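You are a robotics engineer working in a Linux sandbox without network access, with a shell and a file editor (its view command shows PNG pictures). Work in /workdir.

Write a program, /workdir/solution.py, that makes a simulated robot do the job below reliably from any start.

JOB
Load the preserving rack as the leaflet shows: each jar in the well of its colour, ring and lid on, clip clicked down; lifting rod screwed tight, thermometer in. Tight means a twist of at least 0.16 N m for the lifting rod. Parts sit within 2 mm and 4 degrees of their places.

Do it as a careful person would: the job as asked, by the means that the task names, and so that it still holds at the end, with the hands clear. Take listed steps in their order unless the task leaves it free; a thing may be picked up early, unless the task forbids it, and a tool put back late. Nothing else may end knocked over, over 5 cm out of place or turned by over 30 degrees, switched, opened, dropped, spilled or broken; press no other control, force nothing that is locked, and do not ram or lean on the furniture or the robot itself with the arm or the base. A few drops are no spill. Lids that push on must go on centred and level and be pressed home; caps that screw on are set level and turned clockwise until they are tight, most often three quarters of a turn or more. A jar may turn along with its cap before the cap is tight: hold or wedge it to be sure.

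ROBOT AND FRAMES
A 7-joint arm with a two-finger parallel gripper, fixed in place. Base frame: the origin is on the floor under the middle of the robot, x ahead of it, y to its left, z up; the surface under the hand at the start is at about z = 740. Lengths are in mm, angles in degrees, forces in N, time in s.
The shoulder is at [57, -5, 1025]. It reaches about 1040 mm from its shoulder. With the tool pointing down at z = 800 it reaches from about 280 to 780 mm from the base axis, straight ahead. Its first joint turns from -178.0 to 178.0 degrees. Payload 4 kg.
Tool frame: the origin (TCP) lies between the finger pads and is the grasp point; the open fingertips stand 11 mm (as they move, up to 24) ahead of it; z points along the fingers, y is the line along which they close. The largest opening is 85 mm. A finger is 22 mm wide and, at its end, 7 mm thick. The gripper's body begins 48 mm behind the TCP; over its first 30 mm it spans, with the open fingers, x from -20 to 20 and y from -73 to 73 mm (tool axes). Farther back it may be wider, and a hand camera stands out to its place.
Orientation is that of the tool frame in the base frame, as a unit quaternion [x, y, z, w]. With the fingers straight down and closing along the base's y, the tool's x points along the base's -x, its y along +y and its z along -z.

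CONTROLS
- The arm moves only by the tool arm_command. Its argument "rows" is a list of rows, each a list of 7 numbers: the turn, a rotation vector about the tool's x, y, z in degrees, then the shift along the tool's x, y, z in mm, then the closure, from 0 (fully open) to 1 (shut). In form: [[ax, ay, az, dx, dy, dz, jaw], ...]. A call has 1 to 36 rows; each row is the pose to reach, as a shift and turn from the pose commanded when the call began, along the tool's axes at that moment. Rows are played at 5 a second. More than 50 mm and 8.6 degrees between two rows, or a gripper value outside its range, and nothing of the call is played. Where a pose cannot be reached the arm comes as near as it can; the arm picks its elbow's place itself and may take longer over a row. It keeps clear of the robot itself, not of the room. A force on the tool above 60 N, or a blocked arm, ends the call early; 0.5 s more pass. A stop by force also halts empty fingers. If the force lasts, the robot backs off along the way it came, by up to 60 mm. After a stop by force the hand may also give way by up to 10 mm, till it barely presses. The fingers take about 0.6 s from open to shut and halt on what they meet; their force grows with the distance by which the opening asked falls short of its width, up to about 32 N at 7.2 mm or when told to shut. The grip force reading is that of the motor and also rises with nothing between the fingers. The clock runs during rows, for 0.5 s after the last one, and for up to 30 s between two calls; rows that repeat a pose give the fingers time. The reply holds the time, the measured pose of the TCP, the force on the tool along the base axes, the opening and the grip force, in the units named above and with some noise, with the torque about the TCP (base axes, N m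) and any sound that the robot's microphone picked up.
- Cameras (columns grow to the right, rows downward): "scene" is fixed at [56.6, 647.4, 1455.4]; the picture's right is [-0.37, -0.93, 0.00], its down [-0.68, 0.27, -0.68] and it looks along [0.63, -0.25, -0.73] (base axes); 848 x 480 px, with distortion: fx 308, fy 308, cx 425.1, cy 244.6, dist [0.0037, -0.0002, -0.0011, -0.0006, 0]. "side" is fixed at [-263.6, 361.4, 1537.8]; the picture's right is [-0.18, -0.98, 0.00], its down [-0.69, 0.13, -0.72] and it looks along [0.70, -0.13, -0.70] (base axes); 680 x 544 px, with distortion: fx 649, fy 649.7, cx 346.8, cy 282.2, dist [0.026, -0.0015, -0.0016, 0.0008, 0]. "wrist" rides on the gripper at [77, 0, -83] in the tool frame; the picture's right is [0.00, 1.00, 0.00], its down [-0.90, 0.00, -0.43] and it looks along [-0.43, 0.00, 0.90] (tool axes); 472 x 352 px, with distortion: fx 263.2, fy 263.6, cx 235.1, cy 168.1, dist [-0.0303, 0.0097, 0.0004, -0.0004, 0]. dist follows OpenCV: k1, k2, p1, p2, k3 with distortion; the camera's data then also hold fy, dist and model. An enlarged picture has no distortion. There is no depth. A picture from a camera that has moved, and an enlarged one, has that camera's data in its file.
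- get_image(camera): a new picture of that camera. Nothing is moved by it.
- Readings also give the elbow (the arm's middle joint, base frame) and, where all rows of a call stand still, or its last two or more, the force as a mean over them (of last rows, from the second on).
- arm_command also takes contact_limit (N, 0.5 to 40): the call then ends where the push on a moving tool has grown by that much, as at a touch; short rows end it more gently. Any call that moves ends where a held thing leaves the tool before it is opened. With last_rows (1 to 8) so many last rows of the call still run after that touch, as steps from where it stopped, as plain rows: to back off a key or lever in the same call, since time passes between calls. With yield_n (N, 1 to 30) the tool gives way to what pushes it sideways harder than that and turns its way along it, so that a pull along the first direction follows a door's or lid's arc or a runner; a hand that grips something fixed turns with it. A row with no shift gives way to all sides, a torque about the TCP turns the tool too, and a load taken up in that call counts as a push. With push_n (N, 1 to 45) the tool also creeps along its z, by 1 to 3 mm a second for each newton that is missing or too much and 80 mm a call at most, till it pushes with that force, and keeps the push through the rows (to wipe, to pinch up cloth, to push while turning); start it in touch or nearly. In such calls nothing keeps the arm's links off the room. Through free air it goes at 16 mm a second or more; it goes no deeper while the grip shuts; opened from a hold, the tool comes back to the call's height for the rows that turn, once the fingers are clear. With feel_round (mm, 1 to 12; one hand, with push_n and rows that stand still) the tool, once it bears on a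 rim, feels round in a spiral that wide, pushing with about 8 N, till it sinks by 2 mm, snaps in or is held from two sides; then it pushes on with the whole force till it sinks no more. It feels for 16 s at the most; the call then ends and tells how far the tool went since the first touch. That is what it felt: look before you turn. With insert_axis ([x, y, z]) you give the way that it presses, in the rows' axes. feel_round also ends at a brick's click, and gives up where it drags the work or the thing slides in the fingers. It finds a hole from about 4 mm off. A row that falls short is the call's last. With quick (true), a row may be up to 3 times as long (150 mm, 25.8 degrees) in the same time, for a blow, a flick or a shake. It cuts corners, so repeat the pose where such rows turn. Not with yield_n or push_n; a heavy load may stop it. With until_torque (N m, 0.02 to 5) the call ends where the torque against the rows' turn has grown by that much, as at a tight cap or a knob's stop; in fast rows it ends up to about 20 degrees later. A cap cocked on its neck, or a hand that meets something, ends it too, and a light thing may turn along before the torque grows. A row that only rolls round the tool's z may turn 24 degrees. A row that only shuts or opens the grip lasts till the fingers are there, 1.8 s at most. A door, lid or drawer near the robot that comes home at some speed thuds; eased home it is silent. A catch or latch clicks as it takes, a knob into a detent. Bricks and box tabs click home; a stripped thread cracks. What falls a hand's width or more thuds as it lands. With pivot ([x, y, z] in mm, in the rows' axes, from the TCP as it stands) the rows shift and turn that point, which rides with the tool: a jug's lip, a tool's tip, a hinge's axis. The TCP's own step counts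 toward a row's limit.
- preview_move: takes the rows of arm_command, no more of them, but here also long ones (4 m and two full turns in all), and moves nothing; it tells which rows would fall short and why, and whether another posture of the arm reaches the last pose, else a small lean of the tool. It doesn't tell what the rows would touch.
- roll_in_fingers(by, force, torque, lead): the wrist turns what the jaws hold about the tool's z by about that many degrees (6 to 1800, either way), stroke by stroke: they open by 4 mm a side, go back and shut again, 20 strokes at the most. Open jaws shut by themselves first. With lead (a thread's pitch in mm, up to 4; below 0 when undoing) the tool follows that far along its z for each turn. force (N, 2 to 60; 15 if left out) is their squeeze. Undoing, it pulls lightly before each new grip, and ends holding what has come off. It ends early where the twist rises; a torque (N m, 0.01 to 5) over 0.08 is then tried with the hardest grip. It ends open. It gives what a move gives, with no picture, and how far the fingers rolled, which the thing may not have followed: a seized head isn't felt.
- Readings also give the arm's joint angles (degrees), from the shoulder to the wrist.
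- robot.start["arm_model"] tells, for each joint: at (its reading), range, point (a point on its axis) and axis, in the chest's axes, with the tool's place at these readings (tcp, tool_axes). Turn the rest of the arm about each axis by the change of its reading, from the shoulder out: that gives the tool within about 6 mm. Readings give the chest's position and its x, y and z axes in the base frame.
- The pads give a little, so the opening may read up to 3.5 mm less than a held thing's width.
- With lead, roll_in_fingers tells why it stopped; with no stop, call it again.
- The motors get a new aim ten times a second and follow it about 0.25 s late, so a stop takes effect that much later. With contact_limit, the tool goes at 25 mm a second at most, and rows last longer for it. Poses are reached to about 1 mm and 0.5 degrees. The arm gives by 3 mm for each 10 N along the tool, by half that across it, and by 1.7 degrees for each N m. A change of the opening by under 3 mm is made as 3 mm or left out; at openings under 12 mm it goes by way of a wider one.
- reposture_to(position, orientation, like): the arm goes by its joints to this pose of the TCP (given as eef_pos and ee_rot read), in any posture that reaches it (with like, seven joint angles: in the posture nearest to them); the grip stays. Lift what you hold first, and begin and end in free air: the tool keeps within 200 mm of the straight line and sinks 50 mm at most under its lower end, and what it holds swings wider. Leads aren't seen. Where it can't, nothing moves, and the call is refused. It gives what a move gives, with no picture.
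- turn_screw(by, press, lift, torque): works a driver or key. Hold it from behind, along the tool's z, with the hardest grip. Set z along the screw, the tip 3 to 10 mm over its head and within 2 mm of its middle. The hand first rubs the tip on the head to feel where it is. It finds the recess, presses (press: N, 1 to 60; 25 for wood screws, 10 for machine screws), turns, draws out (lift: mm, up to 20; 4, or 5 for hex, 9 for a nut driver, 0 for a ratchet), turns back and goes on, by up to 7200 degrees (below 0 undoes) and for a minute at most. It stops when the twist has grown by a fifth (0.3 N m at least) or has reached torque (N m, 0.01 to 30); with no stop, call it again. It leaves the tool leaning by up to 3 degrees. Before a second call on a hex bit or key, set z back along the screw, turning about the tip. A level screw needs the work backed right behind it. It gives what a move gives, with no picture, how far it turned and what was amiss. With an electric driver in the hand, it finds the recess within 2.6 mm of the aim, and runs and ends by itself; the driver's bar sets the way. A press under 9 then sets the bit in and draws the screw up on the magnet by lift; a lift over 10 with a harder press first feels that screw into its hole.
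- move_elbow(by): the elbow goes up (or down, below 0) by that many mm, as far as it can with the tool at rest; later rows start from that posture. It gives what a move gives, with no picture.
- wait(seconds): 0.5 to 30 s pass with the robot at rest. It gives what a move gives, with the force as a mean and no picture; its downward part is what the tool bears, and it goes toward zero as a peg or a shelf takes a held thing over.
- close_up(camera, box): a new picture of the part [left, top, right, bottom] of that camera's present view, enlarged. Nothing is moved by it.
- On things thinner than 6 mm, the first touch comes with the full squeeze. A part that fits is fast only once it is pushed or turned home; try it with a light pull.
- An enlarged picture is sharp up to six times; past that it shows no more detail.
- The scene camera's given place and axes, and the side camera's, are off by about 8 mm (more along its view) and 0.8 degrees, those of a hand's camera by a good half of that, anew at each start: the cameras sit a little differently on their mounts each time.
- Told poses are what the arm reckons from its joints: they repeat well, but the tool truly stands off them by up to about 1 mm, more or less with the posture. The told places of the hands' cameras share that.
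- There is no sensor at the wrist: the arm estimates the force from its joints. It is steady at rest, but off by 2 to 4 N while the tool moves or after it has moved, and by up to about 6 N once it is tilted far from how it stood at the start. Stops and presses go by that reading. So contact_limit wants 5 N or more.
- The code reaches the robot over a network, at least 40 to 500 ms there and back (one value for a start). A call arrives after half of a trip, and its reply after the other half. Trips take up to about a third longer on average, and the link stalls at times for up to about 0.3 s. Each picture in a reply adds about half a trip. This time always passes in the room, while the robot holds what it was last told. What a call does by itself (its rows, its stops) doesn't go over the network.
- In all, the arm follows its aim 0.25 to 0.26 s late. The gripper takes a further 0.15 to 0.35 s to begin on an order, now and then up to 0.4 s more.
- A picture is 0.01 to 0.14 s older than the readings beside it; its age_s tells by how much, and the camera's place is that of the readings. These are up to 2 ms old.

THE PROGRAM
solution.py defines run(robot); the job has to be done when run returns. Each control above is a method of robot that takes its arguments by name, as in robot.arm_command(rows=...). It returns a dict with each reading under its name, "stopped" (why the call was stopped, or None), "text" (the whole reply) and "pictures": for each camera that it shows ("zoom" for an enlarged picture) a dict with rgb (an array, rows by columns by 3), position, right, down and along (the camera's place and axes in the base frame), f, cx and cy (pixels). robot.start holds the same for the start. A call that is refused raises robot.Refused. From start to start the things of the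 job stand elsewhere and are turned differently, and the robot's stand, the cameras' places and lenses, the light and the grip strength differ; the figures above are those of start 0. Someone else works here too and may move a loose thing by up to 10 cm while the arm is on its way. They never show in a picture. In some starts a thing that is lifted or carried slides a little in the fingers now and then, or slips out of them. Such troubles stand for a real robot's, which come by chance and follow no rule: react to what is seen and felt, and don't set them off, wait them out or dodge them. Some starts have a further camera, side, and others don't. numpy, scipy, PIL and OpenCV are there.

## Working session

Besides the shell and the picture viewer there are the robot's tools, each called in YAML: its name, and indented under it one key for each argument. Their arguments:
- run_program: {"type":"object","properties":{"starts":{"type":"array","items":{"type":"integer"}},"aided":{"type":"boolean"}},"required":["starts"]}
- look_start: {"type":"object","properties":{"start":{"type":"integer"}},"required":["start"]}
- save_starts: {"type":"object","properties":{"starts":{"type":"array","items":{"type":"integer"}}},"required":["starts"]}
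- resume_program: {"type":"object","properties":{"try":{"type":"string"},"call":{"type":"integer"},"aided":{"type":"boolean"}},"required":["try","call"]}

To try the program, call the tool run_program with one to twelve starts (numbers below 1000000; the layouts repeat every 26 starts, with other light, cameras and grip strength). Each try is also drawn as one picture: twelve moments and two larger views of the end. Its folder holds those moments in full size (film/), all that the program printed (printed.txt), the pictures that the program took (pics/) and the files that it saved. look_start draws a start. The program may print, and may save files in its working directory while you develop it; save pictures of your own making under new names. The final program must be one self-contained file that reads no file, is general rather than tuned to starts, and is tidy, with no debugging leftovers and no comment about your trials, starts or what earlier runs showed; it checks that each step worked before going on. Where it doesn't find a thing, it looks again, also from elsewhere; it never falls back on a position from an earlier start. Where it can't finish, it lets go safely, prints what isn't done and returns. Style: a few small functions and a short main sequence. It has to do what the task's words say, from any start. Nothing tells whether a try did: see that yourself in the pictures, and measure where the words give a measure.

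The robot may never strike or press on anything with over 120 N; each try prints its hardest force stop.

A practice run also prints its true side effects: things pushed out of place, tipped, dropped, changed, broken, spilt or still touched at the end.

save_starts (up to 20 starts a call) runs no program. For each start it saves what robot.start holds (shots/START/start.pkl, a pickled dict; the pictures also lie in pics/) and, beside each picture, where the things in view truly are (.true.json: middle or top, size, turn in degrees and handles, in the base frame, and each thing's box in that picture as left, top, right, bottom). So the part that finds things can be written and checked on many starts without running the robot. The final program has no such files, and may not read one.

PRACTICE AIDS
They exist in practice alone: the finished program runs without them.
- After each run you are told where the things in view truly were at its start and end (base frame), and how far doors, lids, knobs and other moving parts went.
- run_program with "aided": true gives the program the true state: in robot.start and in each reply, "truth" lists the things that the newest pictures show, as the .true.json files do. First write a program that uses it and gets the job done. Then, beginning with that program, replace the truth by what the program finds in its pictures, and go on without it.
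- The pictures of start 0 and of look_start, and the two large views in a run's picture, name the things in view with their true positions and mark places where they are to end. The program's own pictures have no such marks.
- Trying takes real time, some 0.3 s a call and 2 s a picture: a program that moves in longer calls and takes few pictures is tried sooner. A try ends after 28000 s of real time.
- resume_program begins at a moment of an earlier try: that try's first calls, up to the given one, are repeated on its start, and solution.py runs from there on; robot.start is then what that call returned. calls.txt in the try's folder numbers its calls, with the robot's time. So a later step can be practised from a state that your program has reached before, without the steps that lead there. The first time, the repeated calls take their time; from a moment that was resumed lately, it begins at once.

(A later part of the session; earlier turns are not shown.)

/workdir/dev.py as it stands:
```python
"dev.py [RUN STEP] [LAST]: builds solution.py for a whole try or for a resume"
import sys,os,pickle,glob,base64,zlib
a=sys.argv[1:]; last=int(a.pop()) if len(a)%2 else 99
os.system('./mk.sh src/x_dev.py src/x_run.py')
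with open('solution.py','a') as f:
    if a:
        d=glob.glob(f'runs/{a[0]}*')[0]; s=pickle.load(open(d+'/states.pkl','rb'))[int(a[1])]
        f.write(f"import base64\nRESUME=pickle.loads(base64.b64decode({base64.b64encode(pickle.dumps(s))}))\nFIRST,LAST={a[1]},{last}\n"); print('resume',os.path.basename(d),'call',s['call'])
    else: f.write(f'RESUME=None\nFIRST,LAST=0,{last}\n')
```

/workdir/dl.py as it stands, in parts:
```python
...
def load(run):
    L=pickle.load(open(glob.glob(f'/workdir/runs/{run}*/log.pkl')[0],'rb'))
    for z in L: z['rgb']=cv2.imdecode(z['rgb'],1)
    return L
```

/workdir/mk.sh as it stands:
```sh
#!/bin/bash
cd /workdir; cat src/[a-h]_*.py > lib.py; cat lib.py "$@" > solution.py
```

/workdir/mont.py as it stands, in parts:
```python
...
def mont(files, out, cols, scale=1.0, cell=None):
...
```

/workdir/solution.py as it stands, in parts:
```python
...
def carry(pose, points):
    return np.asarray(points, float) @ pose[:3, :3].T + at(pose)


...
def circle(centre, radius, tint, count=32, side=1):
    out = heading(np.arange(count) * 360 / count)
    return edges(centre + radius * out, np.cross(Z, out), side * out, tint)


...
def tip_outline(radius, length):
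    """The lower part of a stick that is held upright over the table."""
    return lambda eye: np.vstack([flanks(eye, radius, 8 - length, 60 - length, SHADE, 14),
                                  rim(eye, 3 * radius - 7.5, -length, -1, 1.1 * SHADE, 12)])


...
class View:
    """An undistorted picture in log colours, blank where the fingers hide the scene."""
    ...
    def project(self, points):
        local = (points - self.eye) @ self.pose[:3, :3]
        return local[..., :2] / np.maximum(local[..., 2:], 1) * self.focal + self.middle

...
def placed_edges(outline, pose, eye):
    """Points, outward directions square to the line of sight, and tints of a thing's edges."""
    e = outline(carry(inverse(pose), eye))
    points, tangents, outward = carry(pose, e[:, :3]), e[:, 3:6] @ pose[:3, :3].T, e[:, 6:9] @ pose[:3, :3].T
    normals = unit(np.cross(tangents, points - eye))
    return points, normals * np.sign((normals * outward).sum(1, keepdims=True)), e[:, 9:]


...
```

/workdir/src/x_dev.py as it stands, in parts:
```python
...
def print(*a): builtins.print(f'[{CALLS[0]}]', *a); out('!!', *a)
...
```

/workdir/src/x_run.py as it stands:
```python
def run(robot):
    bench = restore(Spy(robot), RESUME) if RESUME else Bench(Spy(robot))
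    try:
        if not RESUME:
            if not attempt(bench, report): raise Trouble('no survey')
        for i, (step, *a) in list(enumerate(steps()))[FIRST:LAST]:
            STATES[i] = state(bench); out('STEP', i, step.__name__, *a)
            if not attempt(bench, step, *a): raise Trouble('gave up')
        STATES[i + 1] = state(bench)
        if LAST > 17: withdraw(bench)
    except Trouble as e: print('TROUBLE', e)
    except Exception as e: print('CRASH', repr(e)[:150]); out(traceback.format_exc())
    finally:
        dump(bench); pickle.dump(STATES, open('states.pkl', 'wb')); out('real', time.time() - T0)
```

run_program:
  starts: [0,1,3,4,6,8,9,10]
  aided: true

```text
start 0: the program ran to its end; ended at 1487 s after 1244 calls; force stops 0; side effects: none; picture: runs/030_start0/film.png
truly, at the start (base frame, mm): preserving rack middle [580.0, 321.0, 766.0], turned -135.0 degrees; green baby food jar middle [394.0, 202.0, 772.0], turned -27.0 degrees; rubber sealing ring middle [360.0, 507.0, 756.0], turned 45.0 degrees; glass jar lid middle [801.0, -76.0, 746.0], turned -119.0 degrees; orange baby food jar middle [347.0, 367.0, 772.0], turned -107.0 degrees; rubber sealing ring middle [427.0, 440.0, 756.0], turned 45.0 degrees; glass jar lid middle [491.0, 163.0, 746.0], turned 41.0 degrees; yellow baby food jar middle [224.0, 386.0, 772.0], turned -76.0 degrees; rubber sealing ring middle [421.0, 568.0, 756.0], turned 45.0 degrees; glass jar lid middle [600.0, 61.0, 746.0], turned 22.0 degrees; purple baby food jar middle [235.0, 531.0, 772.0], turned 174.0 degrees; rubber sealing ring middle [488.0, 501.0, 756.0], turned 45.0 degrees; glass jar lid middle [691.0, -48.0, 746.0], turned -134.0 degrees; preserving thermometer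 middle [995.0, 109.0, 752.0], turned 42.0 degrees; spring clip middle [864.0, 33.0, 748.0], turned -69.0 degrees; spring clip middle [675.0, 171.0, 748.0], turned 86.0 degrees
truly, at the end (base frame, mm): preserving rack middle [580.0, 321.0, 766.0], turned -135.0 degrees; green baby food jar middle [581.0, 387.0, 779.0], turned -42.0 degrees; rubber sealing ring middle [650.0, 316.0, 804.0], turned 43.0 degrees; glass jar lid middle [647.0, 319.0, 811.0], turned -90.0 degrees; orange baby food jar middle [514.0, 320.0, 779.0], turned -123.0 degrees; rubber sealing ring middle [578.0, 390.0, 804.0], turned -135.0 degrees; glass jar lid middle [514.0, 320.0, 811.0], turned 56.0 degrees; yellow baby food jar middle [580.0, 253.0, 779.0], turned -122.0 degrees; rubber sealing ring middle [583.0, 250.0, 804.0], turned 45.0 degrees; glass jar lid middle [580.0, 253.0, 811.0], turned 36.0 degrees; purple baby food jar middle [647.0, 319.0, 779.0], turned 127.0 degrees; rubber sealing ring middle [510.0, 324.0, 804.0], turned -135.0 degrees; glass jar lid middle [581.0, 386.0, 811.0], turned -104.0 degrees; preserving thermometer middle [995.0, 109.0, 752.0], turned 42.0 degrees; spring clip middle [514.0, 320.0, 810.0], turned 45.0 degrees; spring clip middle [581.0, 387.0, 810.0], turned -136.0 degrees
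[138] seat_jar: the orange jar is not where it should be
[570] seat_clip: the clip did not come up
[651] seat_clip: the clip did not arrive
[823] seat_rod: the lifting rod did not stay upright
[891] seat_rod: no lifting rod can be taken
[965] seat_rod: no lifting rod can be taken
[1102] seat_rod: no lifting rod can be taken
[1173] seat_rod: no lifting rod can be taken
[1244] seat_rod: no lifting rod can be taken
[1244] TROUBLE gave up

start 1: the program ran to its end; ended at 1604 s after 1391 calls; force stops 0; side effects: none; picture: runs/030_start1/film.png
truly, at the start (base frame, mm): preserving rack middle [580.0, 70.0, 766.0], turned 178.0 degrees; green baby food jar middle [467.0, 353.0, 772.0], turned 9.0 degrees; rubber sealing ring middle [568.0, 353.0, 756.0], turned 12.0 degrees; glass jar lid middle [419.0, -178.0, 746.0], turned -49.0 degrees; orange baby food jar middle [427.0, 222.0, 772.0], turned 8.0 degrees; rubber sealing ring middle [588.0, 260.0, 756.0], turned 12.0 degrees; glass jar lid middle [513.0, -268.0, 746.0], turned -103.0 degrees; yellow baby food jar middle [346.0, 356.0, 772.0], turned -59.0 degrees; rubber sealing ring middle [652.0, 371.0, 756.0], turned 12.0 degrees; glass jar lid middle [479.0, -84.0, 746.0], turned -90.0 degrees; purple baby food jar middle [393.0, -88.0, 772.0], turned 156.0 degrees; rubber sealing ring middle [672.0, 279.0, 756.0], turned 12.0 degrees; glass jar lid middle [643.0, -411.0, 746.0], turned -28.0 degrees; preserving thermometer middle [641.0, -118.0, 752.0], turned -140.0 degrees; spring clip middle [386.0, 108.0, 748.0], turned -62.0 degrees; spring clip middle [719.0, -116.0, 748.0], turned 92.0 degrees
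truly, at the end (base frame, mm): preserving rack middle [580.0, 70.0, 766.0], turned 178.0 degrees; green baby food jar middle [630.0, 116.0, 779.0], turned -8.0 degrees; rubber sealing ring middle [625.0, 17.0, 804.0], turned -2.0 degrees; glass jar lid middle [534.0, 119.0, 811.0], turned -6.0 degrees; orange baby food jar middle [534.0, 119.0, 779.0], turned -25.0 degrees; rubber sealing ring middle [534.0, 124.0, 804.0], turned 178.0 degrees; glass jar lid middle [624.0, 22.0, 811.0], turned -59.0 degrees; yellow baby food jar middle [531.0, 25.0, 779.0], turned -135.0 degrees; rubber sealing ring middle [531.0, 19.0, 804.0], turned -1.0 degrees; glass jar lid middle [629.0, 116.0, 811.0], turned -61.0 degrees; purple baby food jar middle [625.0, 22.0, 779.0], turned 169.0 degrees; rubber sealing ring middle [630.0, 121.0, 804.0], turned 178.0 degrees; glass jar lid middle [531.0, 25.0, 811.0], turned 0.0 degrees; preserving thermometer middle [438.0, -412.0, 752.0], turned 151.0 degrees; spring clip middle [625.0, 22.0, 810.0], turned -2.0 degrees; spring clip middle [531.0, 25.0, 810.0], turned 178.0 degrees
[601] seat_rod: the lifting rod did not stay upright
[696] seat_rod: the lifting rod is not where it should be
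[794] seat_rod: the lifting rod is not where it should be
[1045] seat_rod: the lifting rod is not where it should be
[1221] seat_rod: the lifting rod is not where it should be
[1391] seat_rod: the lifting rod is not where it should be
[1391] TROUBLE gave up

start 3: the program ran to its end; ended at 1220 s after 1002 calls; force stops 0; side effects: none; picture: runs/030_start3/film.png
truly, at the start (base frame, mm): preserving rack middle [601.0, 247.0, 766.0], turned -45.0 degrees; green baby food jar middle [278.0, 500.0, 772.0], turned -107.0 degrees; rubber sealing ring middle [451.0, 475.0, 756.0], turned 44.0 degrees; glass jar lid middle [435.0, 164.0, 746.0], turned -132.0 degrees; orange baby food jar middle [333.0, 271.0, 772.0], turned -33.0 degrees; rubber sealing ring middle [517.0, 406.0, 756.0], turned 44.0 degrees; glass jar lid middle [743.0, -121.0, 746.0], turned 74.0 degrees; yellow baby food jar middle [238.0, 407.0, 772.0], turned -94.0 degrees; rubber sealing ring middle [513.0, 534.0, 756.0], turned 44.0 degrees; glass jar lid middle [579.0, -27.0, 746.0], turned -29.0 degrees; purple baby food jar middle [432.0, 378.0, 772.0], turned -136.0 degrees; rubber sealing ring middle [579.0, 466.0, 756.0], turned 44.0 degrees; glass jar lid middle [828.0, -50.0, 746.0], turned 97.0 degrees; preserving thermometer middle [765.0, 60.0, 752.0], turned -107.0 degrees; spring clip middle [785.0, 206.0, 748.0], turned 125.0 degrees; spring clip middle [501.0, 97.0, 748.0], turned 2.0 degrees
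truly, at the end (base frame, mm): preserving rack middle [601.0, 247.0, 766.0], turned -45.0 degrees; green baby food jar middle [535.0, 248.0, 779.0], turned -152.0 degrees; rubber sealing ring middle [671.0, 251.0, 804.0], turned 135.0 degrees; glass jar lid middle [601.0, 180.0, 811.0], turned -147.0 degrees; orange baby food jar middle [601.0, 181.0, 779.0], turned -63.0 degrees; rubber sealing ring middle [597.0, 177.0, 804.0], turned -45.0 degrees; glass jar lid middle [600.0, 314.0, 811.0], turned 119.0 degrees; yellow baby food jar middle [667.0, 248.0, 779.0], turned -80.0 degrees; rubber sealing ring middle [605.0, 318.0, 804.0], turned 135.0 degrees; glass jar lid middle [534.0, 248.0, 811.0], turned -14.0 degrees; purple baby food jar middle [601.0, 314.0, 779.0], turned -150.0 degrees; rubber sealing ring middle [531.0, 244.0, 804.0], turned -45.0 degrees; glass jar lid middle [667.0, 248.0, 811.0], turned 127.0 degrees; preserving thermometer middle [765.0, 60.0, 752.0], turned -107.0 degrees; spring clip middle [667.0, 248.0, 810.0], turned 134.0 degrees; spring clip middle [535.0, 248.0, 810.0], turned -45.0 degrees
[588] seat_rod: the rod did not come tight
[669] seat_rod: the rod did not come tight
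[756] seat_rod: the rod did not come tight
[834] seat_rod: the rod did not come tight
[915] seat_rod: the rod did not come tight
[1002] seat_rod: the rod did not come tight
[1002] TROUBLE gave up

start 4: the program ran to its end; ended at 1502 s after 840 calls; force stops 0; side effects: none; picture: runs/030_start4/film.png
truly, at the start (base frame, mm): preserving rack middle [530.0, 247.0, 766.0], turned -45.0 degrees; green baby food jar middle [337.0, 200.0, 772.0], turned 13.0 degrees; rubber sealing ring middle [389.0, 486.0, 756.0], turned 44.0 degrees; glass jar lid middle [670.0, 60.0, 746.0], turned -119.0 degrees; orange baby food jar middle [294.0, 351.0, 772.0], turned 77.0 degrees; rubber sealing ring middle [455.0, 417.0, 756.0], turned 44.0 degrees; glass jar lid middle [577.0, -110.0, 746.0], turned -109.0 degrees; yellow baby food jar middle [187.0, 517.0, 772.0], turned 160.0 degrees; rubber sealing ring middle [451.0, 545.0, 756.0], turned 44.0 degrees; glass jar lid middle [570.0, 41.0, 746.0], turned 119.0 degrees; purple baby food jar middle [300.0, 537.0, 772.0], turned -131.0 degrees; rubber sealing ring middle [517.0, 477.0, 756.0], turned 44.0 degrees; glass jar lid middle [691.0, -47.0, 746.0], turned 152.0 degrees; preserving thermometer middle [636.0, 127.0, 752.0], turned 133.0 degrees; spring clip middle [742.0, 96.0, 748.0], turned -34.0 degrees; spring clip middle [739.0, 234.0, 748.0], turned 161.0 degrees
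truly, at the end (base frame, mm): preserving rack middle [530.0, 247.0, 766.0], turned -45.0 degrees; green baby food jar middle [464.0, 248.0, 779.0], turned 16.0 degrees; rubber sealing ring middle [600.0, 252.0, 804.0], turned 134.0 degrees; glass jar lid middle [531.0, 314.0, 811.0], turned -90.0 degrees; orange baby food jar middle [529.0, 181.0, 779.0], turned 31.0 degrees; rubber sealing ring middle [460.0, 245.0, 804.0], turned -45.0 degrees; glass jar lid middle [464.0, 249.0, 811.0], turned -64.0 degrees; yellow baby food jar middle [596.0, 248.0, 779.0], turned 159.0 degrees; rubber sealing ring middle [535.0, 319.0, 804.0], turned 135.0 degrees; glass jar lid middle [529.0, 181.0, 811.0], turned 133.0 degrees; purple baby food jar middle [531.0, 315.0, 779.0], turned -176.0 degrees; rubber sealing ring middle [525.0, 176.0, 804.0], turned -44.0 degrees; glass jar lid middle [596.0, 248.0, 811.0], turned -178.0 degrees; preserving thermometer middle [591.0, 310.0, 803.0], turned 19.0 degrees; spring clip middle [529.0, 181.0, 810.0], turned -46.0 degrees; spring clip middle [531.0, 315.0, 810.0], turned 135.0 degrees
[138] seat_jar: the fingers missed the green jar
[614] seat_clip: the fingers missed the clip

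start 6: the program ran to its end; ended at 1499 s after 1201 calls; force stops 0; side effects: none; picture: runs/030_start6/film.png
truly, at the start (base frame, mm): preserving rack middle [601.0, 318.0, 766.0], turned -45.0 degrees; green baby food jar middle [306.0, 393.0, 772.0], turned 56.0 degrees; rubber sealing ring middle [416.0, 540.0, 756.0], turned 39.0 degrees; glass jar lid middle [669.0, -20.0, 746.0], turned 46.0 degrees; orange baby food jar middle [420.0, 400.0, 772.0], turned 37.0 degrees; rubber sealing ring middle [475.0, 466.0, 756.0], turned 39.0 degrees; glass jar lid middle [774.0, 33.0, 746.0], turned -39.0 degrees; yellow baby food jar middle [238.0, 513.0, 772.0], turned -117.0 degrees; rubber sealing ring middle [483.0, 594.0, 756.0], turned 39.0 degrees; glass jar lid middle [758.0, 146.0, 746.0], turned -63.0 degrees; purple baby food jar middle [405.0, 273.0, 772.0], turned -78.0 degrees; rubber sealing ring middle [542.0, 520.0, 756.0], turned 39.0 degrees; glass jar lid middle [484.0, 199.0, 746.0], turned 169.0 degrees; preserving thermometer middle [912.0, 85.0, 752.0], turned 33.0 degrees; spring clip middle [827.0, 80.0, 748.0], turned -40.0 degrees; spring clip middle [637.0, 157.0, 748.0], turned 30.0 degrees
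truly, at the end (base frame, mm): preserving rack middle [601.0, 318.0, 766.0], turned -45.0 degrees; green baby food jar middle [534.0, 319.0, 779.0], turned 26.0 degrees; rubber sealing ring middle [605.0, 388.0, 804.0], turned 136.0 degrees; glass jar lid middle [534.0, 319.0, 811.0], turned 75.0 degrees; orange baby food jar middle [600.0, 253.0, 779.0], turned 7.0 degrees; rubber sealing ring middle [530.0, 314.0, 804.0], turned -45.0 degrees; glass jar lid middle [667.0, 319.0, 811.0], turned -9.0 degrees; yellow baby food jar middle [668.0, 319.0, 779.0], turned -117.0 degrees; rubber sealing ring middle [671.0, 322.0, 804.0], turned 136.0 degrees; glass jar lid middle [601.0, 386.0, 811.0], turned -33.0 degrees; purple baby food jar middle [601.0, 385.0, 779.0], turned -94.0 degrees; rubber sealing ring middle [597.0, 249.0, 804.0], turned -45.0 degrees; glass jar lid middle [601.0, 253.0, 811.0], turned 169.0 degrees; preserving thermometer middle [762.0, 84.0, 752.0], turned 83.0 degrees; spring clip middle [534.0, 319.0, 810.0], turned -45.0 degrees; spring clip middle [600.0, 253.0, 810.0], turned -45.0 degrees
[501] seat_clip: the fingers missed the clip
[723] seat_rod: the lifting rod did not stay upright
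[803] seat_rod: the lifting rod is not where it should be
[886] seat_rod: the lifting rod is not where it should be
[972] seat_rod: the lifting rod is not where it should be
[1121] seat_rod: the lifting rod is not where it should be
[1201] seat_rod: the lifting rod is not where it should be
[1201] TROUBLE gave up

start 8: the program ran to its end; ended at 1986 s after 1444 calls; force stops 0; side effects: none; picture: runs/030_start8/film.png
truly, at the start (base frame, mm): preserving rack middle [525.0, 320.0, 766.0], turned -46.0 degrees; green baby food jar middle [206.0, 499.0, 772.0], turned 53.0 degrees; rubber sealing ring middle [348.0, 542.0, 756.0], turned 47.0 degrees; glass jar lid middle [674.0, 236.0, 746.0], turned 59.0 degrees; orange baby food jar middle [268.0, 440.0, 772.0], turned -75.0 degrees; rubber sealing ring middle [417.0, 478.0, 756.0], turned 47.0 degrees; glass jar lid middle [536.0, 110.0, 746.0], turned -122.0 degrees; yellow baby food jar middle [356.0, 385.0, 772.0], turned 174.0 degrees; rubber sealing ring middle [406.0, 605.0, 756.0], turned 47.0 degrees; glass jar lid middle [782.0, 70.0, 746.0], turned -119.0 degrees; purple baby food jar middle [325.0, 282.0, 772.0], turned 24.0 degrees; rubber sealing ring middle [476.0, 541.0, 756.0], turned 47.0 degrees; glass jar lid middle [421.0, 198.0, 746.0], turned -74.0 degrees; preserving thermometer middle [893.0, 114.0, 752.0], turned 74.0 degrees; spring clip middle [717.0, 340.0, 748.0], turned -16.0 degrees; spring clip middle [653.0, 62.0, 748.0], turned 170.0 degrees
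truly, at the end (base frame, mm): preserving rack middle [525.0, 320.0, 766.0], turned -46.0 degrees; green baby food jar middle [459.0, 321.0, 779.0], turned 6.0 degrees; rubber sealing ring middle [530.0, 389.0, 804.0], turned 133.0 degrees; glass jar lid middle [527.0, 387.0, 811.0], turned 72.0 degrees; orange baby food jar middle [523.0, 252.0, 779.0], turned -122.0 degrees; rubber sealing ring middle [455.0, 316.0, 804.0], turned -47.0 degrees; glass jar lid middle [458.0, 320.0, 811.0], turned -94.0 degrees; yellow baby food jar middle [592.0, 318.0, 779.0], turned -158.0 degrees; rubber sealing ring middle [595.0, 322.0, 804.0], turned 134.0 degrees; glass jar lid middle [592.0, 318.0, 811.0], turned -91.0 degrees; purple baby food jar middle [527.0, 386.0, 779.0], turned 6.0 degrees; rubber sealing ring middle [519.0, 249.0, 804.0], turned -46.0 degrees; glass jar lid middle [524.0, 252.0, 811.0], turned -76.0 degrees; preserving thermometer middle [689.0, -67.0, 752.0], turned 177.0 degrees; spring clip middle [459.0, 321.0, 810.0], turned -46.0 degrees; spring clip middle [523.0, 252.0, 810.0], turned 134.0 degrees
[560] seat_rod: the lifting rod did not stay upright
[724] seat_rod: the lifting rod is not where it should be
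[936] seat_rod: no lifting rod was found
[1026] seat_rod: the lifting rod is not where it should be
[1232] seat_rod: no lifting rod was found
[1444] seat_rod: no lifting rod was found
[1444] TROUBLE gave up

start 9: the program ran to its end; ended at 1107 s after 649 calls; force stops 0; side effects: none; picture: runs/030_start9/film.png
truly, at the start (base frame, mm): preserving rack middle [493.0, -128.0, 766.0], turned -91.0 degrees; green baby food jar middle [380.0, 299.0, 772.0], turned -175.0 degrees; rubber sealing ring middle [535.0, 170.0, 756.0], turned 5.0 degrees; glass jar lid middle [431.0, -298.0, 746.0], turned -168.0 degrees; orange baby food jar middle [439.0, 92.0, 772.0], turned -25.0 degrees; rubber sealing ring middle [543.0, 76.0, 756.0], turned 5.0 degrees; glass jar lid middle [326.0, -222.0, 746.0], turned 126.0 degrees; yellow baby food jar middle [358.0, 137.0, 772.0], turned -1.0 degrees; rubber sealing ring middle [621.0, 177.0, 756.0], turned 5.0 degrees; glass jar lid middle [391.0, -491.0, 746.0], turned -140.0 degrees; purple baby food jar middle [441.0, 211.0, 772.0], turned 90.0 degrees; rubber sealing ring middle [629.0, 83.0, 756.0], turned 5.0 degrees; glass jar lid middle [795.0, -320.0, 746.0], turned 11.0 degrees; preserving thermometer middle [646.0, -215.0, 752.0], turned 146.0 degrees; spring clip middle [328.0, -28.0, 748.0], turned 78.0 degrees; spring clip middle [489.0, -484.0, 748.0], turned -51.0 degrees
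truly, at the end (base frame, mm): preserving rack middle [493.0, -128.0, 766.0], turned -91.0 degrees; green baby food jar middle [446.0, -80.0, 779.0], turned 123.0 degrees; rubber sealing ring middle [543.0, -176.0, 804.0], turned 89.0 degrees; glass jar lid middle [446.0, -80.0, 811.0], turned -138.0 degrees; orange baby food jar middle [444.0, -173.0, 779.0], turned -71.0 degrees; rubber sealing ring middle [441.0, -79.0, 804.0], turned -92.0 degrees; glass jar lid middle [445.0, -173.0, 811.0], turned 155.0 degrees; yellow baby food jar middle [538.0, -176.0, 779.0], turned -3.0 degrees; rubber sealing ring middle [546.0, -82.0, 804.0], turned 89.0 degrees; glass jar lid middle [541.0, -82.0, 811.0], turned -96.0 degrees; purple baby food jar middle [540.0, -82.0, 779.0], turned 44.0 degrees; rubber sealing ring middle [439.0, -173.0, 804.0], turned -91.0 degrees; glass jar lid middle [538.0, -175.0, 811.0], turned 10.0 degrees; preserving thermometer middle [580.0, -131.0, 803.0], turned -169.0 degrees; spring clip middle [540.0, -82.0, 810.0], turned 88.0 degrees; spring clip middle [444.0, -173.0, 810.0], turned -92.0 degrees

start 10: the program ran to its end; ended at 2557 s after 1863 calls; force stops 0; side effects: none; picture: runs/030_start10/film.png
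truly, at the start (base frame, mm): preserving rack middle [500.0, 0.0, 766.0], turned -90.0 degrees; green baby food jar middle [722.0, 304.0, 772.0], turned 89.0 degrees; rubber sealing ring middle [507.0, 351.0, 756.0], turned -9.0 degrees; glass jar lid middle [359.0, -179.0, 746.0], turned 94.0 degrees; orange baby food jar middle [400.0, 241.0, 772.0], turned -82.0 degrees; rubber sealing ring middle [492.0, 258.0, 756.0], turned -9.0 degrees; glass jar lid middle [438.0, -385.0, 746.0], turned -172.0 degrees; yellow baby food jar middle [360.0, 342.0, 772.0], turned -144.0 degrees; rubber sealing ring middle [592.0, 338.0, 756.0], turned -9.0 degrees; glass jar lid middle [488.0, -186.0, 746.0], turned -54.0 degrees; purple baby food jar middle [341.0, 159.0, 772.0], turned 96.0 degrees; rubber sealing ring middle [577.0, 244.0, 756.0], turned -9.0 degrees; glass jar lid middle [658.0, -53.0, 746.0], turned 1.0 degrees; preserving thermometer middle [628.0, -200.0, 752.0], turned -96.0 degrees; spring clip middle [654.0, 115.0, 748.0], turned 45.0 degrees; spring clip middle [579.0, -138.0, 748.0], turned 177.0 degrees
truly, at the end (base frame, mm): preserving rack middle [500.0, 0.0, 766.0], turned -90.0 degrees; green baby food jar middle [453.0, 46.0, 779.0], turned 74.0 degrees; rubber sealing ring middle [553.0, 47.0, 804.0], turned 89.0 degrees; glass jar lid middle [454.0, -46.0, 811.0], turned 125.0 degrees; orange baby food jar middle [453.0, -46.0, 779.0], turned -142.0 degrees; rubber sealing ring middle [447.0, -47.0, 804.0], turned -89.0 degrees; glass jar lid middle [547.0, 47.0, 811.0], turned -112.0 degrees; yellow baby food jar middle [546.0, -47.0, 779.0], turned -160.0 degrees; rubber sealing ring middle [552.0, -47.0, 804.0], turned 90.0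 degrees; glass jar lid middle [453.0, 46.0, 811.0], turned -24.0 degrees; purple baby food jar middle [548.0, 46.0, 779.0], turned 63.0 degrees; rubber sealing ring middle [447.0, 46.0, 804.0], turned -89.0 degrees; glass jar lid middle [547.0, -47.0, 811.0], turned 1.0 degrees; preserving thermometer middle [628.0, -200.0, 752.0], turned -96.0 degrees; spring clip middle [546.0, -47.0, 810.0], turned -90.0 degrees; spring clip middle [548.0, 46.0, 810.0], turned 91.0 degrees
[497] seat_clip: the clip did not come up
[714] seat_rod: the lifting rod did not stay upright
[828] seat_rod: the lifting rod did not stay upright
[1088] seat_rod: no lifting rod was found
[1349] seat_rod: no lifting rod was found
[1603] seat_rod: no lifting rod was found
[1863] seat_rod: no lifting rod was found
[1863] TROUBLE gave up
```

```bash
cd /workdir; for s in 0 1 3 8; do echo "== $s"; awk '/STEP 16/{f=1} f{print; n++} /!!/{if(f)exit}' runs/030_start$s/log.txt | cut -c1-190 | grep -v preview | head -24; done
```

```text
== 0
[795] STEP 16 seat_rod
[795] approach lifting rod polar [623.  -3. 767. -39. -23. -59.] open 47 cost 0.0 t 620
[798]   look_again #171 lifting rod m 0.89 d [1.1 0.6 0. ] [-0.  -0.  -0.2] [686.2 -44.3 755.8] yaw 117.2 tilt 84.9 
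[798]   look_again #171 lifting rod m 0.91 d [-0.8 -0.2 -2. ] [ 0.   0.8 -0.1] [686.8 -44.9 753.8] yaw 117.2 tilt 85.7 
[803]   width 31.2
[808]    arm_ [696.9, 124.1, 876.8] F [-0.2, 0.7, 0.1] w 31.2 stopped in row 1: TOUCH  
[808]   lower [ 648.   11.  877.   30.  -26. -131.] err [ 0.2  1.  -0.1] [ 0.   0.1 -0. ]
[810]   regauge #172 lifting rod m 1.00 d [-0.  -0.1 -0. ] [ 0.3 -4.9 -0.2] [701.3 132.7 876.7] yaw 59.9 tilt 5.0 
[813]   rackcheck #173 n 61 plain 0.90
[816]    arm_ [578.4, 311.3, 904.3] F [-0.9, -0.4, 1.9] w 31.2 stopped in row 1: TOUCH  
[816]   lower [ 605.   31.  898.   24.  -25. -137.] err [-0.1  0.1  6.7] [0.1 0.2 0. ]
[820]   lower [ 603.   31.  898.   24.  -25. -137.] err [-0.4 -0.9 -5.7] [-0.3  0.4 -0.3]
[823] !! seat_rod: the lifting rod did not stay upright
== 1
[555] STEP 16 seat_rod
[555] approach lifting rod polar [771. -19. 773.  14. -12.  49.] open 43 cost 1.7 t 435
[558]   look_again #102 lifting rod m 0.74 d [-0.1 -0.4 -0. ] [-0.   0.  -0.2] [ 792.1 -246.4  755.7] yaw 29.9 tilt 88.7 
[558]   look_again #102 lifting rod m 0.79 d [0.1 0.1 0.2] [ 0.  -0.2  0.1] [ 792.1 -246.3  755.9] yaw 30.0 tilt 88.5 
[563]   width 31.2
[568]    arm_ [549.3, -271.3, 772.9] F [-2.3, 1.9, -0.7] w 31.2 stopped in row 1: TOUCH  
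[568]   lower [559. -29. 772.  23.  15.  89.] err [-0.1 -0.2  0.5] [ 0.1 -0.2  0.1]
[570] approach lifting rod polar [555. -28. 767. -45.   1. -91.] open 47 cost 0.0 t 441
[573]   look_again #103 lifting rod m 1.00 d [-0.2  5.8  0. ] [-0.  -0.   2.7] [ 541.7 -263.7  755.8] yaw 64.1 tilt 84.5 
[576]   look_again #104 lifting rod m 0.98 d [-0.1 -0.1  0. ] [ 0.   0.  -0.1] [ 541.8 -263.8  755.8] yaw 64.0 tilt 84.5 
[581]   width 31.6
[586]    arm_ [539.3, -217.8, 880.3] F [1.7, 1.5, -0.1] w 31.6 stopped in row 1: TOUCH  
[586]   lower [ 526.  -24.  878.   37.  -14. -111.] err [0.4 0.1 1.9] [-0.1  0.  -0.2]
[588]   regauge #105 lifting rod m 1.00 d [-0.  0. -0.] [-0.  -4.8  0. ] [ 546.6 -209.7  876.5] yaw 60.3 tilt 4.9 
[591]   rackcheck #106 n 67 plain 0.97
[594]    arm_ [577.4, 60.8, 907.8] F [0.8, 2.2, -1.5] w 31.6 stopped in row 1: TOUCH  
[594]   lower [ 521.    7.  901.   32.  -14. -114.] err [-0.3 -0.7  6.7] [-0.   0.1 -0. ]
[598]   lower [ 520.    7.  901.   32.  -14. -113.] err [-0.7 -0.9 -5.8] [-0.1 -0.1  0.1]
[601] !! seat_rod: the lifting rod did not stay upright
== 3
[529] STEP 16 seat_rod
[529] approach lifting rod polar [822.   0. 767.  16. -42.  21.] open 47 cost 0.0 t 412
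[532]   look_again #97 lifting rod m 0.90 d [1.  0.9 0. ] [-0.   0.   0.2] [891.6   4.3 756. ] yaw -158.6 tilt 84.1 
[532]   look_again #97 lifting rod m 0.86 d [-0.5 -0.2 -1.8] [ 0.   1.2 -0.1] [892.    4.7 754.2] yaw -158.7 tilt 85.3 
[537]   width 32.0
[542]    arm_ [613.9, 44.9, 877.6] F [-1.5, -1.6, 1.0] w 32.0 stopped in row 1: TOUCH  
[542]   lower [556.   5. 877. -39.   3.  86.] err [ 0.1 -0.9  0.6] [-0.1  0.1  0.1]
[544]   regauge #98 lifting rod m 0.98 d [-0.  0. -0.] [ 0.2 -4.9 -0.1] [613.1  35.7 876.7] yaw -90.1 tilt 4.9 
[547]   rackcheck #99 n 66 plain 0.92
[550]    arm_ [597.1, 254.6, 904.9] F [-0.1, 0.2, 0.5] w 32.0 stopped in row 1: TOUCH  
[550]   lower [594.  25. 898. -34.  -3.  95.] err [-0.   0.   6.5] [-0.3 -0.1  0.3]
[554]    arm_ [596.0, 256.2, 905.1] F [0.1, -0.8, 0.4] w 32.0 stopped in row 1: TOUCH  
[554]   lower [594.  26. 898. -34.  -3.  95.] err [-0.  -0.3  6.7] [ 0.1  0.2 -0.1]
[558]    arm_ [599.0, 252.6, 905.2] F [-0.7, -0.4, -0.2] w 32.0 stopped in row 1: TOUCH  
[558]   lower [595.  25. 898. -34.  -3.  95.] err [ 0.7 -0.1  6.8] [0.1 0.2 0.1]
[562]    arm_ [599.1, 255.3, 905.1] F [1.1, -0.9, 1.3] w 32.0 stopped in row 1: TOUCH  
[562]   lower [597.  25. 898. -34.  -3.  95.] err [ 0.1 -0.4  6.7] [ 0.1 -0.1  0.3]
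[566]    arm_ [595.6, 253.7, 905.1] F [0.0, -0.6, 0.3] w 32.0 stopped in row 1: TOUCH  
[566]   lower [592.  25. 898. -34.  -3.  95.] err [0.4 0.2 6.7] [ 0.  -0.1  0.3]
[570]   lower [594.  26. 898. -34.  -3.  94.] err [ 0.2 -0.2 -6. ] [ 0.2  0.1 -0.5]
[581]    roll [599.9, 248.9, 888.8] F [-1.7, -2.4, -0.3] w 0.0 the grip shut on nothing fingers rolled: 180.0 | strokes: 2 [12.4, 49.3, -26.7, 64.8, 21.2, 70.8, -13.2]
[582]    roll [599.9, 248.9, 888.7] F [-1.7, -2.4, -0.2] w 0.0 the jaws are shut, and hold nothing fingers rolled: 0.0 | strokes: 0 [12.4, 49.3, -26.8, 64.8, 21.2, 70.8, -13.2]
[583]    roll [599.9, 248.9, 888.8] F [-1.9, -2.3, -0.2] w 0.0 the jaws are shut, and hold nothing fingers rolled: 0.0 | strokes: 0 [12.4, 49.3, -26.8, 64.8, 21.2, 70.8, -13.2]
[584]    roll [599.9, 248.9, 888.7] F [-1.7, -2.4, -0.4] w 0.0 the jaws are shut, and hold nothing fingers rolled: 0.0 | strokes: 0 [12.4, 49.3, -26.7, 64.8, 21.2, 70.8, -13.2]
== 8
[532] STEP 16 seat_rod
[532] approach lifting rod polar [557.   3. 767. -27. -26. -46.] open 47 cost 0.7 t 465
[535]   look_again #98 lifting rod m 0.92 d [1.7 0.5 0. ] [-0.  0.  0.] [621.1  25.6 754.8] yaw 137.0 tilt 85.6 
[535]   look_again #98 lifting rod m 0.78 d [-0.5 -0.1 -1.6] [0.  0.4 0. ] [621.5  25.4 753.1] yaw 137.0 tilt 86.0 
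[540]   width 31.4
[545]    arm_ [556.9, 94.4, 876.8] F [2.1, 2.9, 0.5] w 31.4 stopped in row 1: TOUCH  
[545]   lower [506.  11. 876.  47.   3. -86.] err [ 0.1 -0.2  0.8] [ 0.1 -0.1  0.1]
[547]   regauge #99 lifting rod m 0.90 d [-0. -0. -0.] [ 0.1 -5.4 -0.1] [553.2 105.2 877. ] yaw 104.9 tilt 5.5 
[550]   rackcheck #100 n 42 plain 0.98
[553]    arm_ [530.6, 310.0, 904.0] F [1.9, 1.4, -1.3] w 31.4 stopped in row 1: TOUCH  
[553]   lower [564.  33. 898.  42.  -4. -95.] err [ 0.2 -0.3  6.2] [-0.   0.  -0.2]
[557]   lower [563.  33. 898.  42.  -3. -95.] err [-0.1  0.8 -5.3] [-0.4  0.3 -0.1]
[560] !! seat_rod: the lifting rod did not stay upright
```

```bash
cd /workdir; for s in 030_start4 030_start9 027_start2 030_start6 030_start10; do echo "== $s"; awk '/STEP 16/{f=1} /STEP 17/{exit} f{print; n++} /!!/{if(f)exit}' runs/$s/log.txt | cut -c1-170 | grep -v preview | sed -n '/regauge/,$p' | head -12; done; sed -n '815,824p' runs/030_start0/calls.txt | cut -c1-330
```

```text
== 030_start4
[774]   regauge #158 lifting rod m 0.83 d [-0. -0. -0.] [ 0.1  0.2 -0.1] [689.5  10.6 876.7] yaw -59.9 tilt 0.3 
[777]   rackcheck #159 n 51 plain 0.92
[780]    arm_ [523.3, 252.0, 899.5] F [-0.8, -1.3, -1.0] w 31.2 stopped in row 1: TOUCH  
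[780]   lower [527.  29. 899. -34. -21. 121.] err [ 0.5 -0.3  0.7] [-0.  -0.2  0.2]
[791]    roll [530.5, 247.9, 888.0] F [-0.8, -0.1, -2.4] w 47.2  fingers rolled: 720.0 | strokes: 5 [50.3, 42.5, 40.2, 82.8, -28.5, 65.4, -158.0]
[792]    roll [530.3, 247.4, 885.1] F [-0.6, -0.3, -1.1] w 47.2  fingers rolled: 720.0 | strokes: 5 [49.0, 42.3, 38.6, 83.1, -28.4, 64.8, -158.1]
[793]    roll [530.7, 247.2, 882.0] F [-0.1, -0.2, -0.8] w 46.8 the twist at the wrist rose to the torque asked for fingers rolled: 685.0 | strokes: 6 [40.0, 39.1, 21.9, 
== 030_start9
[584]   regauge #108 lifting rod m 0.00 d [-0.   0.1 -0. ] [-0.3  2.7  0.3] [ 463.7 -343.8  876.5] yaw -105.0 tilt 2.8 
[587]   rackcheck #109 n 23 plain 0.92
[590]    arm_ [495.8, -117.1, 897.0] F [-3.3, -0.3, 2.8] w 31.6 stopped in row 1: TOUCH  
[590]   lower [451. -15. 896. -49.   1.  88.] err [-0.3 -1.6  0.5] [ 0.2 -0.5 -0.3]
[601]    roll [492.9, -127.7, 889.2] F [1.9, -1.4, 0.4] w 47.3  fingers rolled: 720.0 | strokes: 5 [23.4, 41.6, 64.8, 101.4, -41.7, 64.0, -141.2]
[602]    roll [492.4, -128.0, 887.0] F [1.7, -0.9, 0.1] w 46.8  fingers rolled: 720.0 | strokes: 5 [20.2, 38.5, 57.8, 101.4, -36.9, 60.6, -145.6]
[603]    roll [492.6, -128.0, 885.2] F [1.6, -0.2, -0.1] w 45.9 the twist at the wrist rose to the torque asked for fingers rolled: 682.0 | strokes: 6 [9.7, 32.6, 39.1, 1
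== 027_start2
[749]   regauge #154 lifting rod m 0.17 d [ 0.1 -0.1  0.1] [ 0.3  1.3 -0.3] [535.8  63.8 884.5] yaw -45.1 tilt 1.7 
[752]   rackcheck #155 n 30 plain 0.95
[755]    arm_ [476.2, 271.7, 897.4] F [3.7, 0.9, -1.4] w 32.0 stopped in row 1: TOUCH  
[755]   lower [497.  33. 897. -46.   4.  86.] err [ 1.2 -2.1  0.5] [ 0.1 -0.2  0.1]
[764]    roll [481.1, 263.4, 890.2] F [2.0, 1.7, 0.0] w 47.2  fingers rolled: 720.0 | strokes: 5 [56.0, 37.9, 40.1, 90.9, -27.5, 61.2, -156.8]
[765]    roll [481.3, 263.2, 888.3] F [3.3, 1.9, 0.5] w 47.2  fingers rolled: 720.0 | strokes: 5 [56.4, 38.3, 40.7, 91.1, -27.9, 61.1, -156.4]
[766]    roll [481.0, 262.8, 886.8] F [1.8, 1.3, 0.7] w 47.2 the twist at the wrist rose to the torque asked for fingers rolled: 684.0 | strokes: 6 [46.7, 35.1, 24.1, 91.
== 030_start6
[694]   regauge #143 lifting rod m 1.00 d [-0.  -0.1 -0. ] [ 0.2 -4.6 -0.2] [603.4 114.  876.5] yaw -60.1 tilt 4.9 
[697]   rackcheck #144 n 66 plain 0.99
[700]    arm_ [594.2, 325.0, 906.0] F [-0.2, -0.8, 1.1] w 31.3 stopped in row 1: TOUCH  
[700]   lower [625.  31. 899. -34.  -8. 104.] err [-0.  -0.   6.8] [-0.1  0.  -0.2]
[704]    arm_ [593.2, 326.2, 906.1] F [0.3, -1.2, 0.7] w 31.3 stopped in row 1: TOUCH  
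[704]   lower [625.  32. 899. -34.  -8. 103.] err [ 0.5 -0.4  6.9] [ 0.2 -0.   0.3]
[708]    arm_ [596.4, 323.6, 906.1] F [0.9, -1.3, 0.0] w 31.3 stopped in row 1: TOUCH  
[708]   lower [626.  31. 899. -34.  -9. 104.] err [0.6 0.1 6.9] [-0.1  0.2 -0.1]
[712]    arm_ [595.6, 326.9, 906.0] F [0.8, -2.1, 0.6] w 31.3 stopped in row 1: TOUCH  
[712]   lower [627.  31. 899. -34.  -8. 103.] err [-0.2  0.3  6.8] [ 0.  -0.3 -0.2]
[716]    arm_ [593.3, 323.2, 905.2] F [0.8, -1.3, 0.1] w 31.3 stopped in row 1: TOUCH  
[716]   lower [623.  31. 899. -34.  -8. 104.] err [ 0.6 -0.2  6. ] [-0.2  0.2  0. ]
== 030_start10
[702]   regauge #138 lifting rod m 1.00 d [-0.  -0.1 -0. ] [ 0.1 -4.5 -0.1] [ 495.9 -301.6  876.6] yaw 29.8 tilt 4.6 
[705]   rackcheck #139 n 57 plain 1.00
[707]    arm_ [498.8, -8.7, 911.3] F [-2.3, 0.2, 0.7] w 31.1 stopped in row 1: TOUCH  
[707]   lower [ 439.   -1.  900.   34.   -8. -104.] err [ 0.2 -0.  11.4] [ 0.1 -0.   0.2]
[711]   lower [ 438.   -1.  900.   34.   -8. -104.] err [-0.  -0.3 -5.4] [0.3 0.4 0.2]
[714] !! seat_rod: the lifting rod did not stay upright
815 1114.7 s arm_command
816 1115.8 s arm_command
817 1116.6 s arm_command
818 1117.4 s arm_command
819 1118.4 s arm_command
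820 1119.6 s arm_command
821 1120.4 s arm_command
822 1122.2 s arm_command
823 1124.2 s arm_command
824 1125.4 s arm_command
```

```bash
cd /workdir; cat sh.py; python - <<'P'
import pickle
for s in (0,3,8):
    L=pickle.load(open(f'runs/030_start{s}/log.pkl','rb'))
    print(s,[(i,z['call'],z['name']) for i,z in enumerate(L) if z['call']>{0:805,3:540,8:540}[s]][:8])
P
```

```text
"sh.py RUN first last [cols] [S]: pictures with fits (yellow before, magenta after)"
import sys; from vz import *; from dl import *; import lib
L=load(sys.argv[1]); K={k.name:k for k in (*STOCK,RACK,LEAFLET)}
idx=[int(i) for i in sys.argv[2].split(',')] if ',' in sys.argv[2] else list(range(len(L)))[slice(*[int(x) if x else None for x in sys.argv[2].split(':')])]
ims=[]
for i in idx:
    z=L[i]; v=View(z,z['tool'],z['width'],z['correction'])
    im=draw(z,v,[Thing(K[n],p1,1) for n,p0,p1,m in z['fits'][:1]] if len(sys.argv)<6 else [],S=float(sys.argv[4]) if len(sys.argv)>4 else 1)
    cv2.putText(im,f"{i%len(L)} {z['name']} "+' '.join(f'{m:.2f}' for *_,m in z['fits']),(4,16),0,.55,(0,255,255),2); ims.append(im)
mont(ims,'tmp/m.png',int(sys.argv[3]) if len(sys.argv)>3 else 3,1)
0 [(172, 810, 'regauge'), (173, 813, 'check_rack'), (174, 828, 'look'), (175, 831, 'look'), (176, 834, 'look'), (177, 837, 'look'), (178, 840, 'look'), (179, 843, 'look')]
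3 [(98, 544, 'regauge'), (99, 547, 'check_rack'), (100, 578, 'screw_tight'), (101, 593, 'look'), (102, 596, 'look'), (103, 599, 'look'), (104, 602, 'look'), (105, 605, 'look')]
8 [(99, 547, 'regauge'), (100, 550, 'check_rack'), (101, 565, 'look'), (102, 568, 'look'), (103, 571, 'look'), (104, 574, 'look'), (105, 577, 'look'), (106, 580, 'look')]
```

```bash
cd /workdir; cat > t14.py <<'P'
import sys; from vz import *; from dl import *; import lib
import solution as S
ims=[]
for r,i in (('030_start0',172),('030_start3',98),('030_start8',99),('030_start4',158),('030_start9',108),('027_start2',154)):
    z=load(r)[i]; v=View(z,z['tool'],z['width'],z['correction']); n,p0,p1,m=z['fits'][0]
    k=3; c=v.project(carry(p0,np.array([[0,0,-100.]])))[0]
    im=cv2.warpAffine(np.ascontiguousarray(z['rgb'][:,:,::-1]),np.array([[k,0,130-k*c[0]],[0,k,250-k*c[1]]]),(260,500),flags=cv2.INTER_CUBIC)
    for p,col in ((p0,(0,255,255)),(p1,(255,0,255))):
        for q in v.project(placed_edges(tip_outline(3.7,125),p,v.eye)[0]): cv2.circle(im,tuple(np.int32((q-c)*k+[130,250])),1,col,-1)
    ims.append(im)
mont(ims,'tmp/m.png',6,1)
P
./mk.sh >/dev/null; python dev.py; python t14.py
```

```text
(no output)
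```

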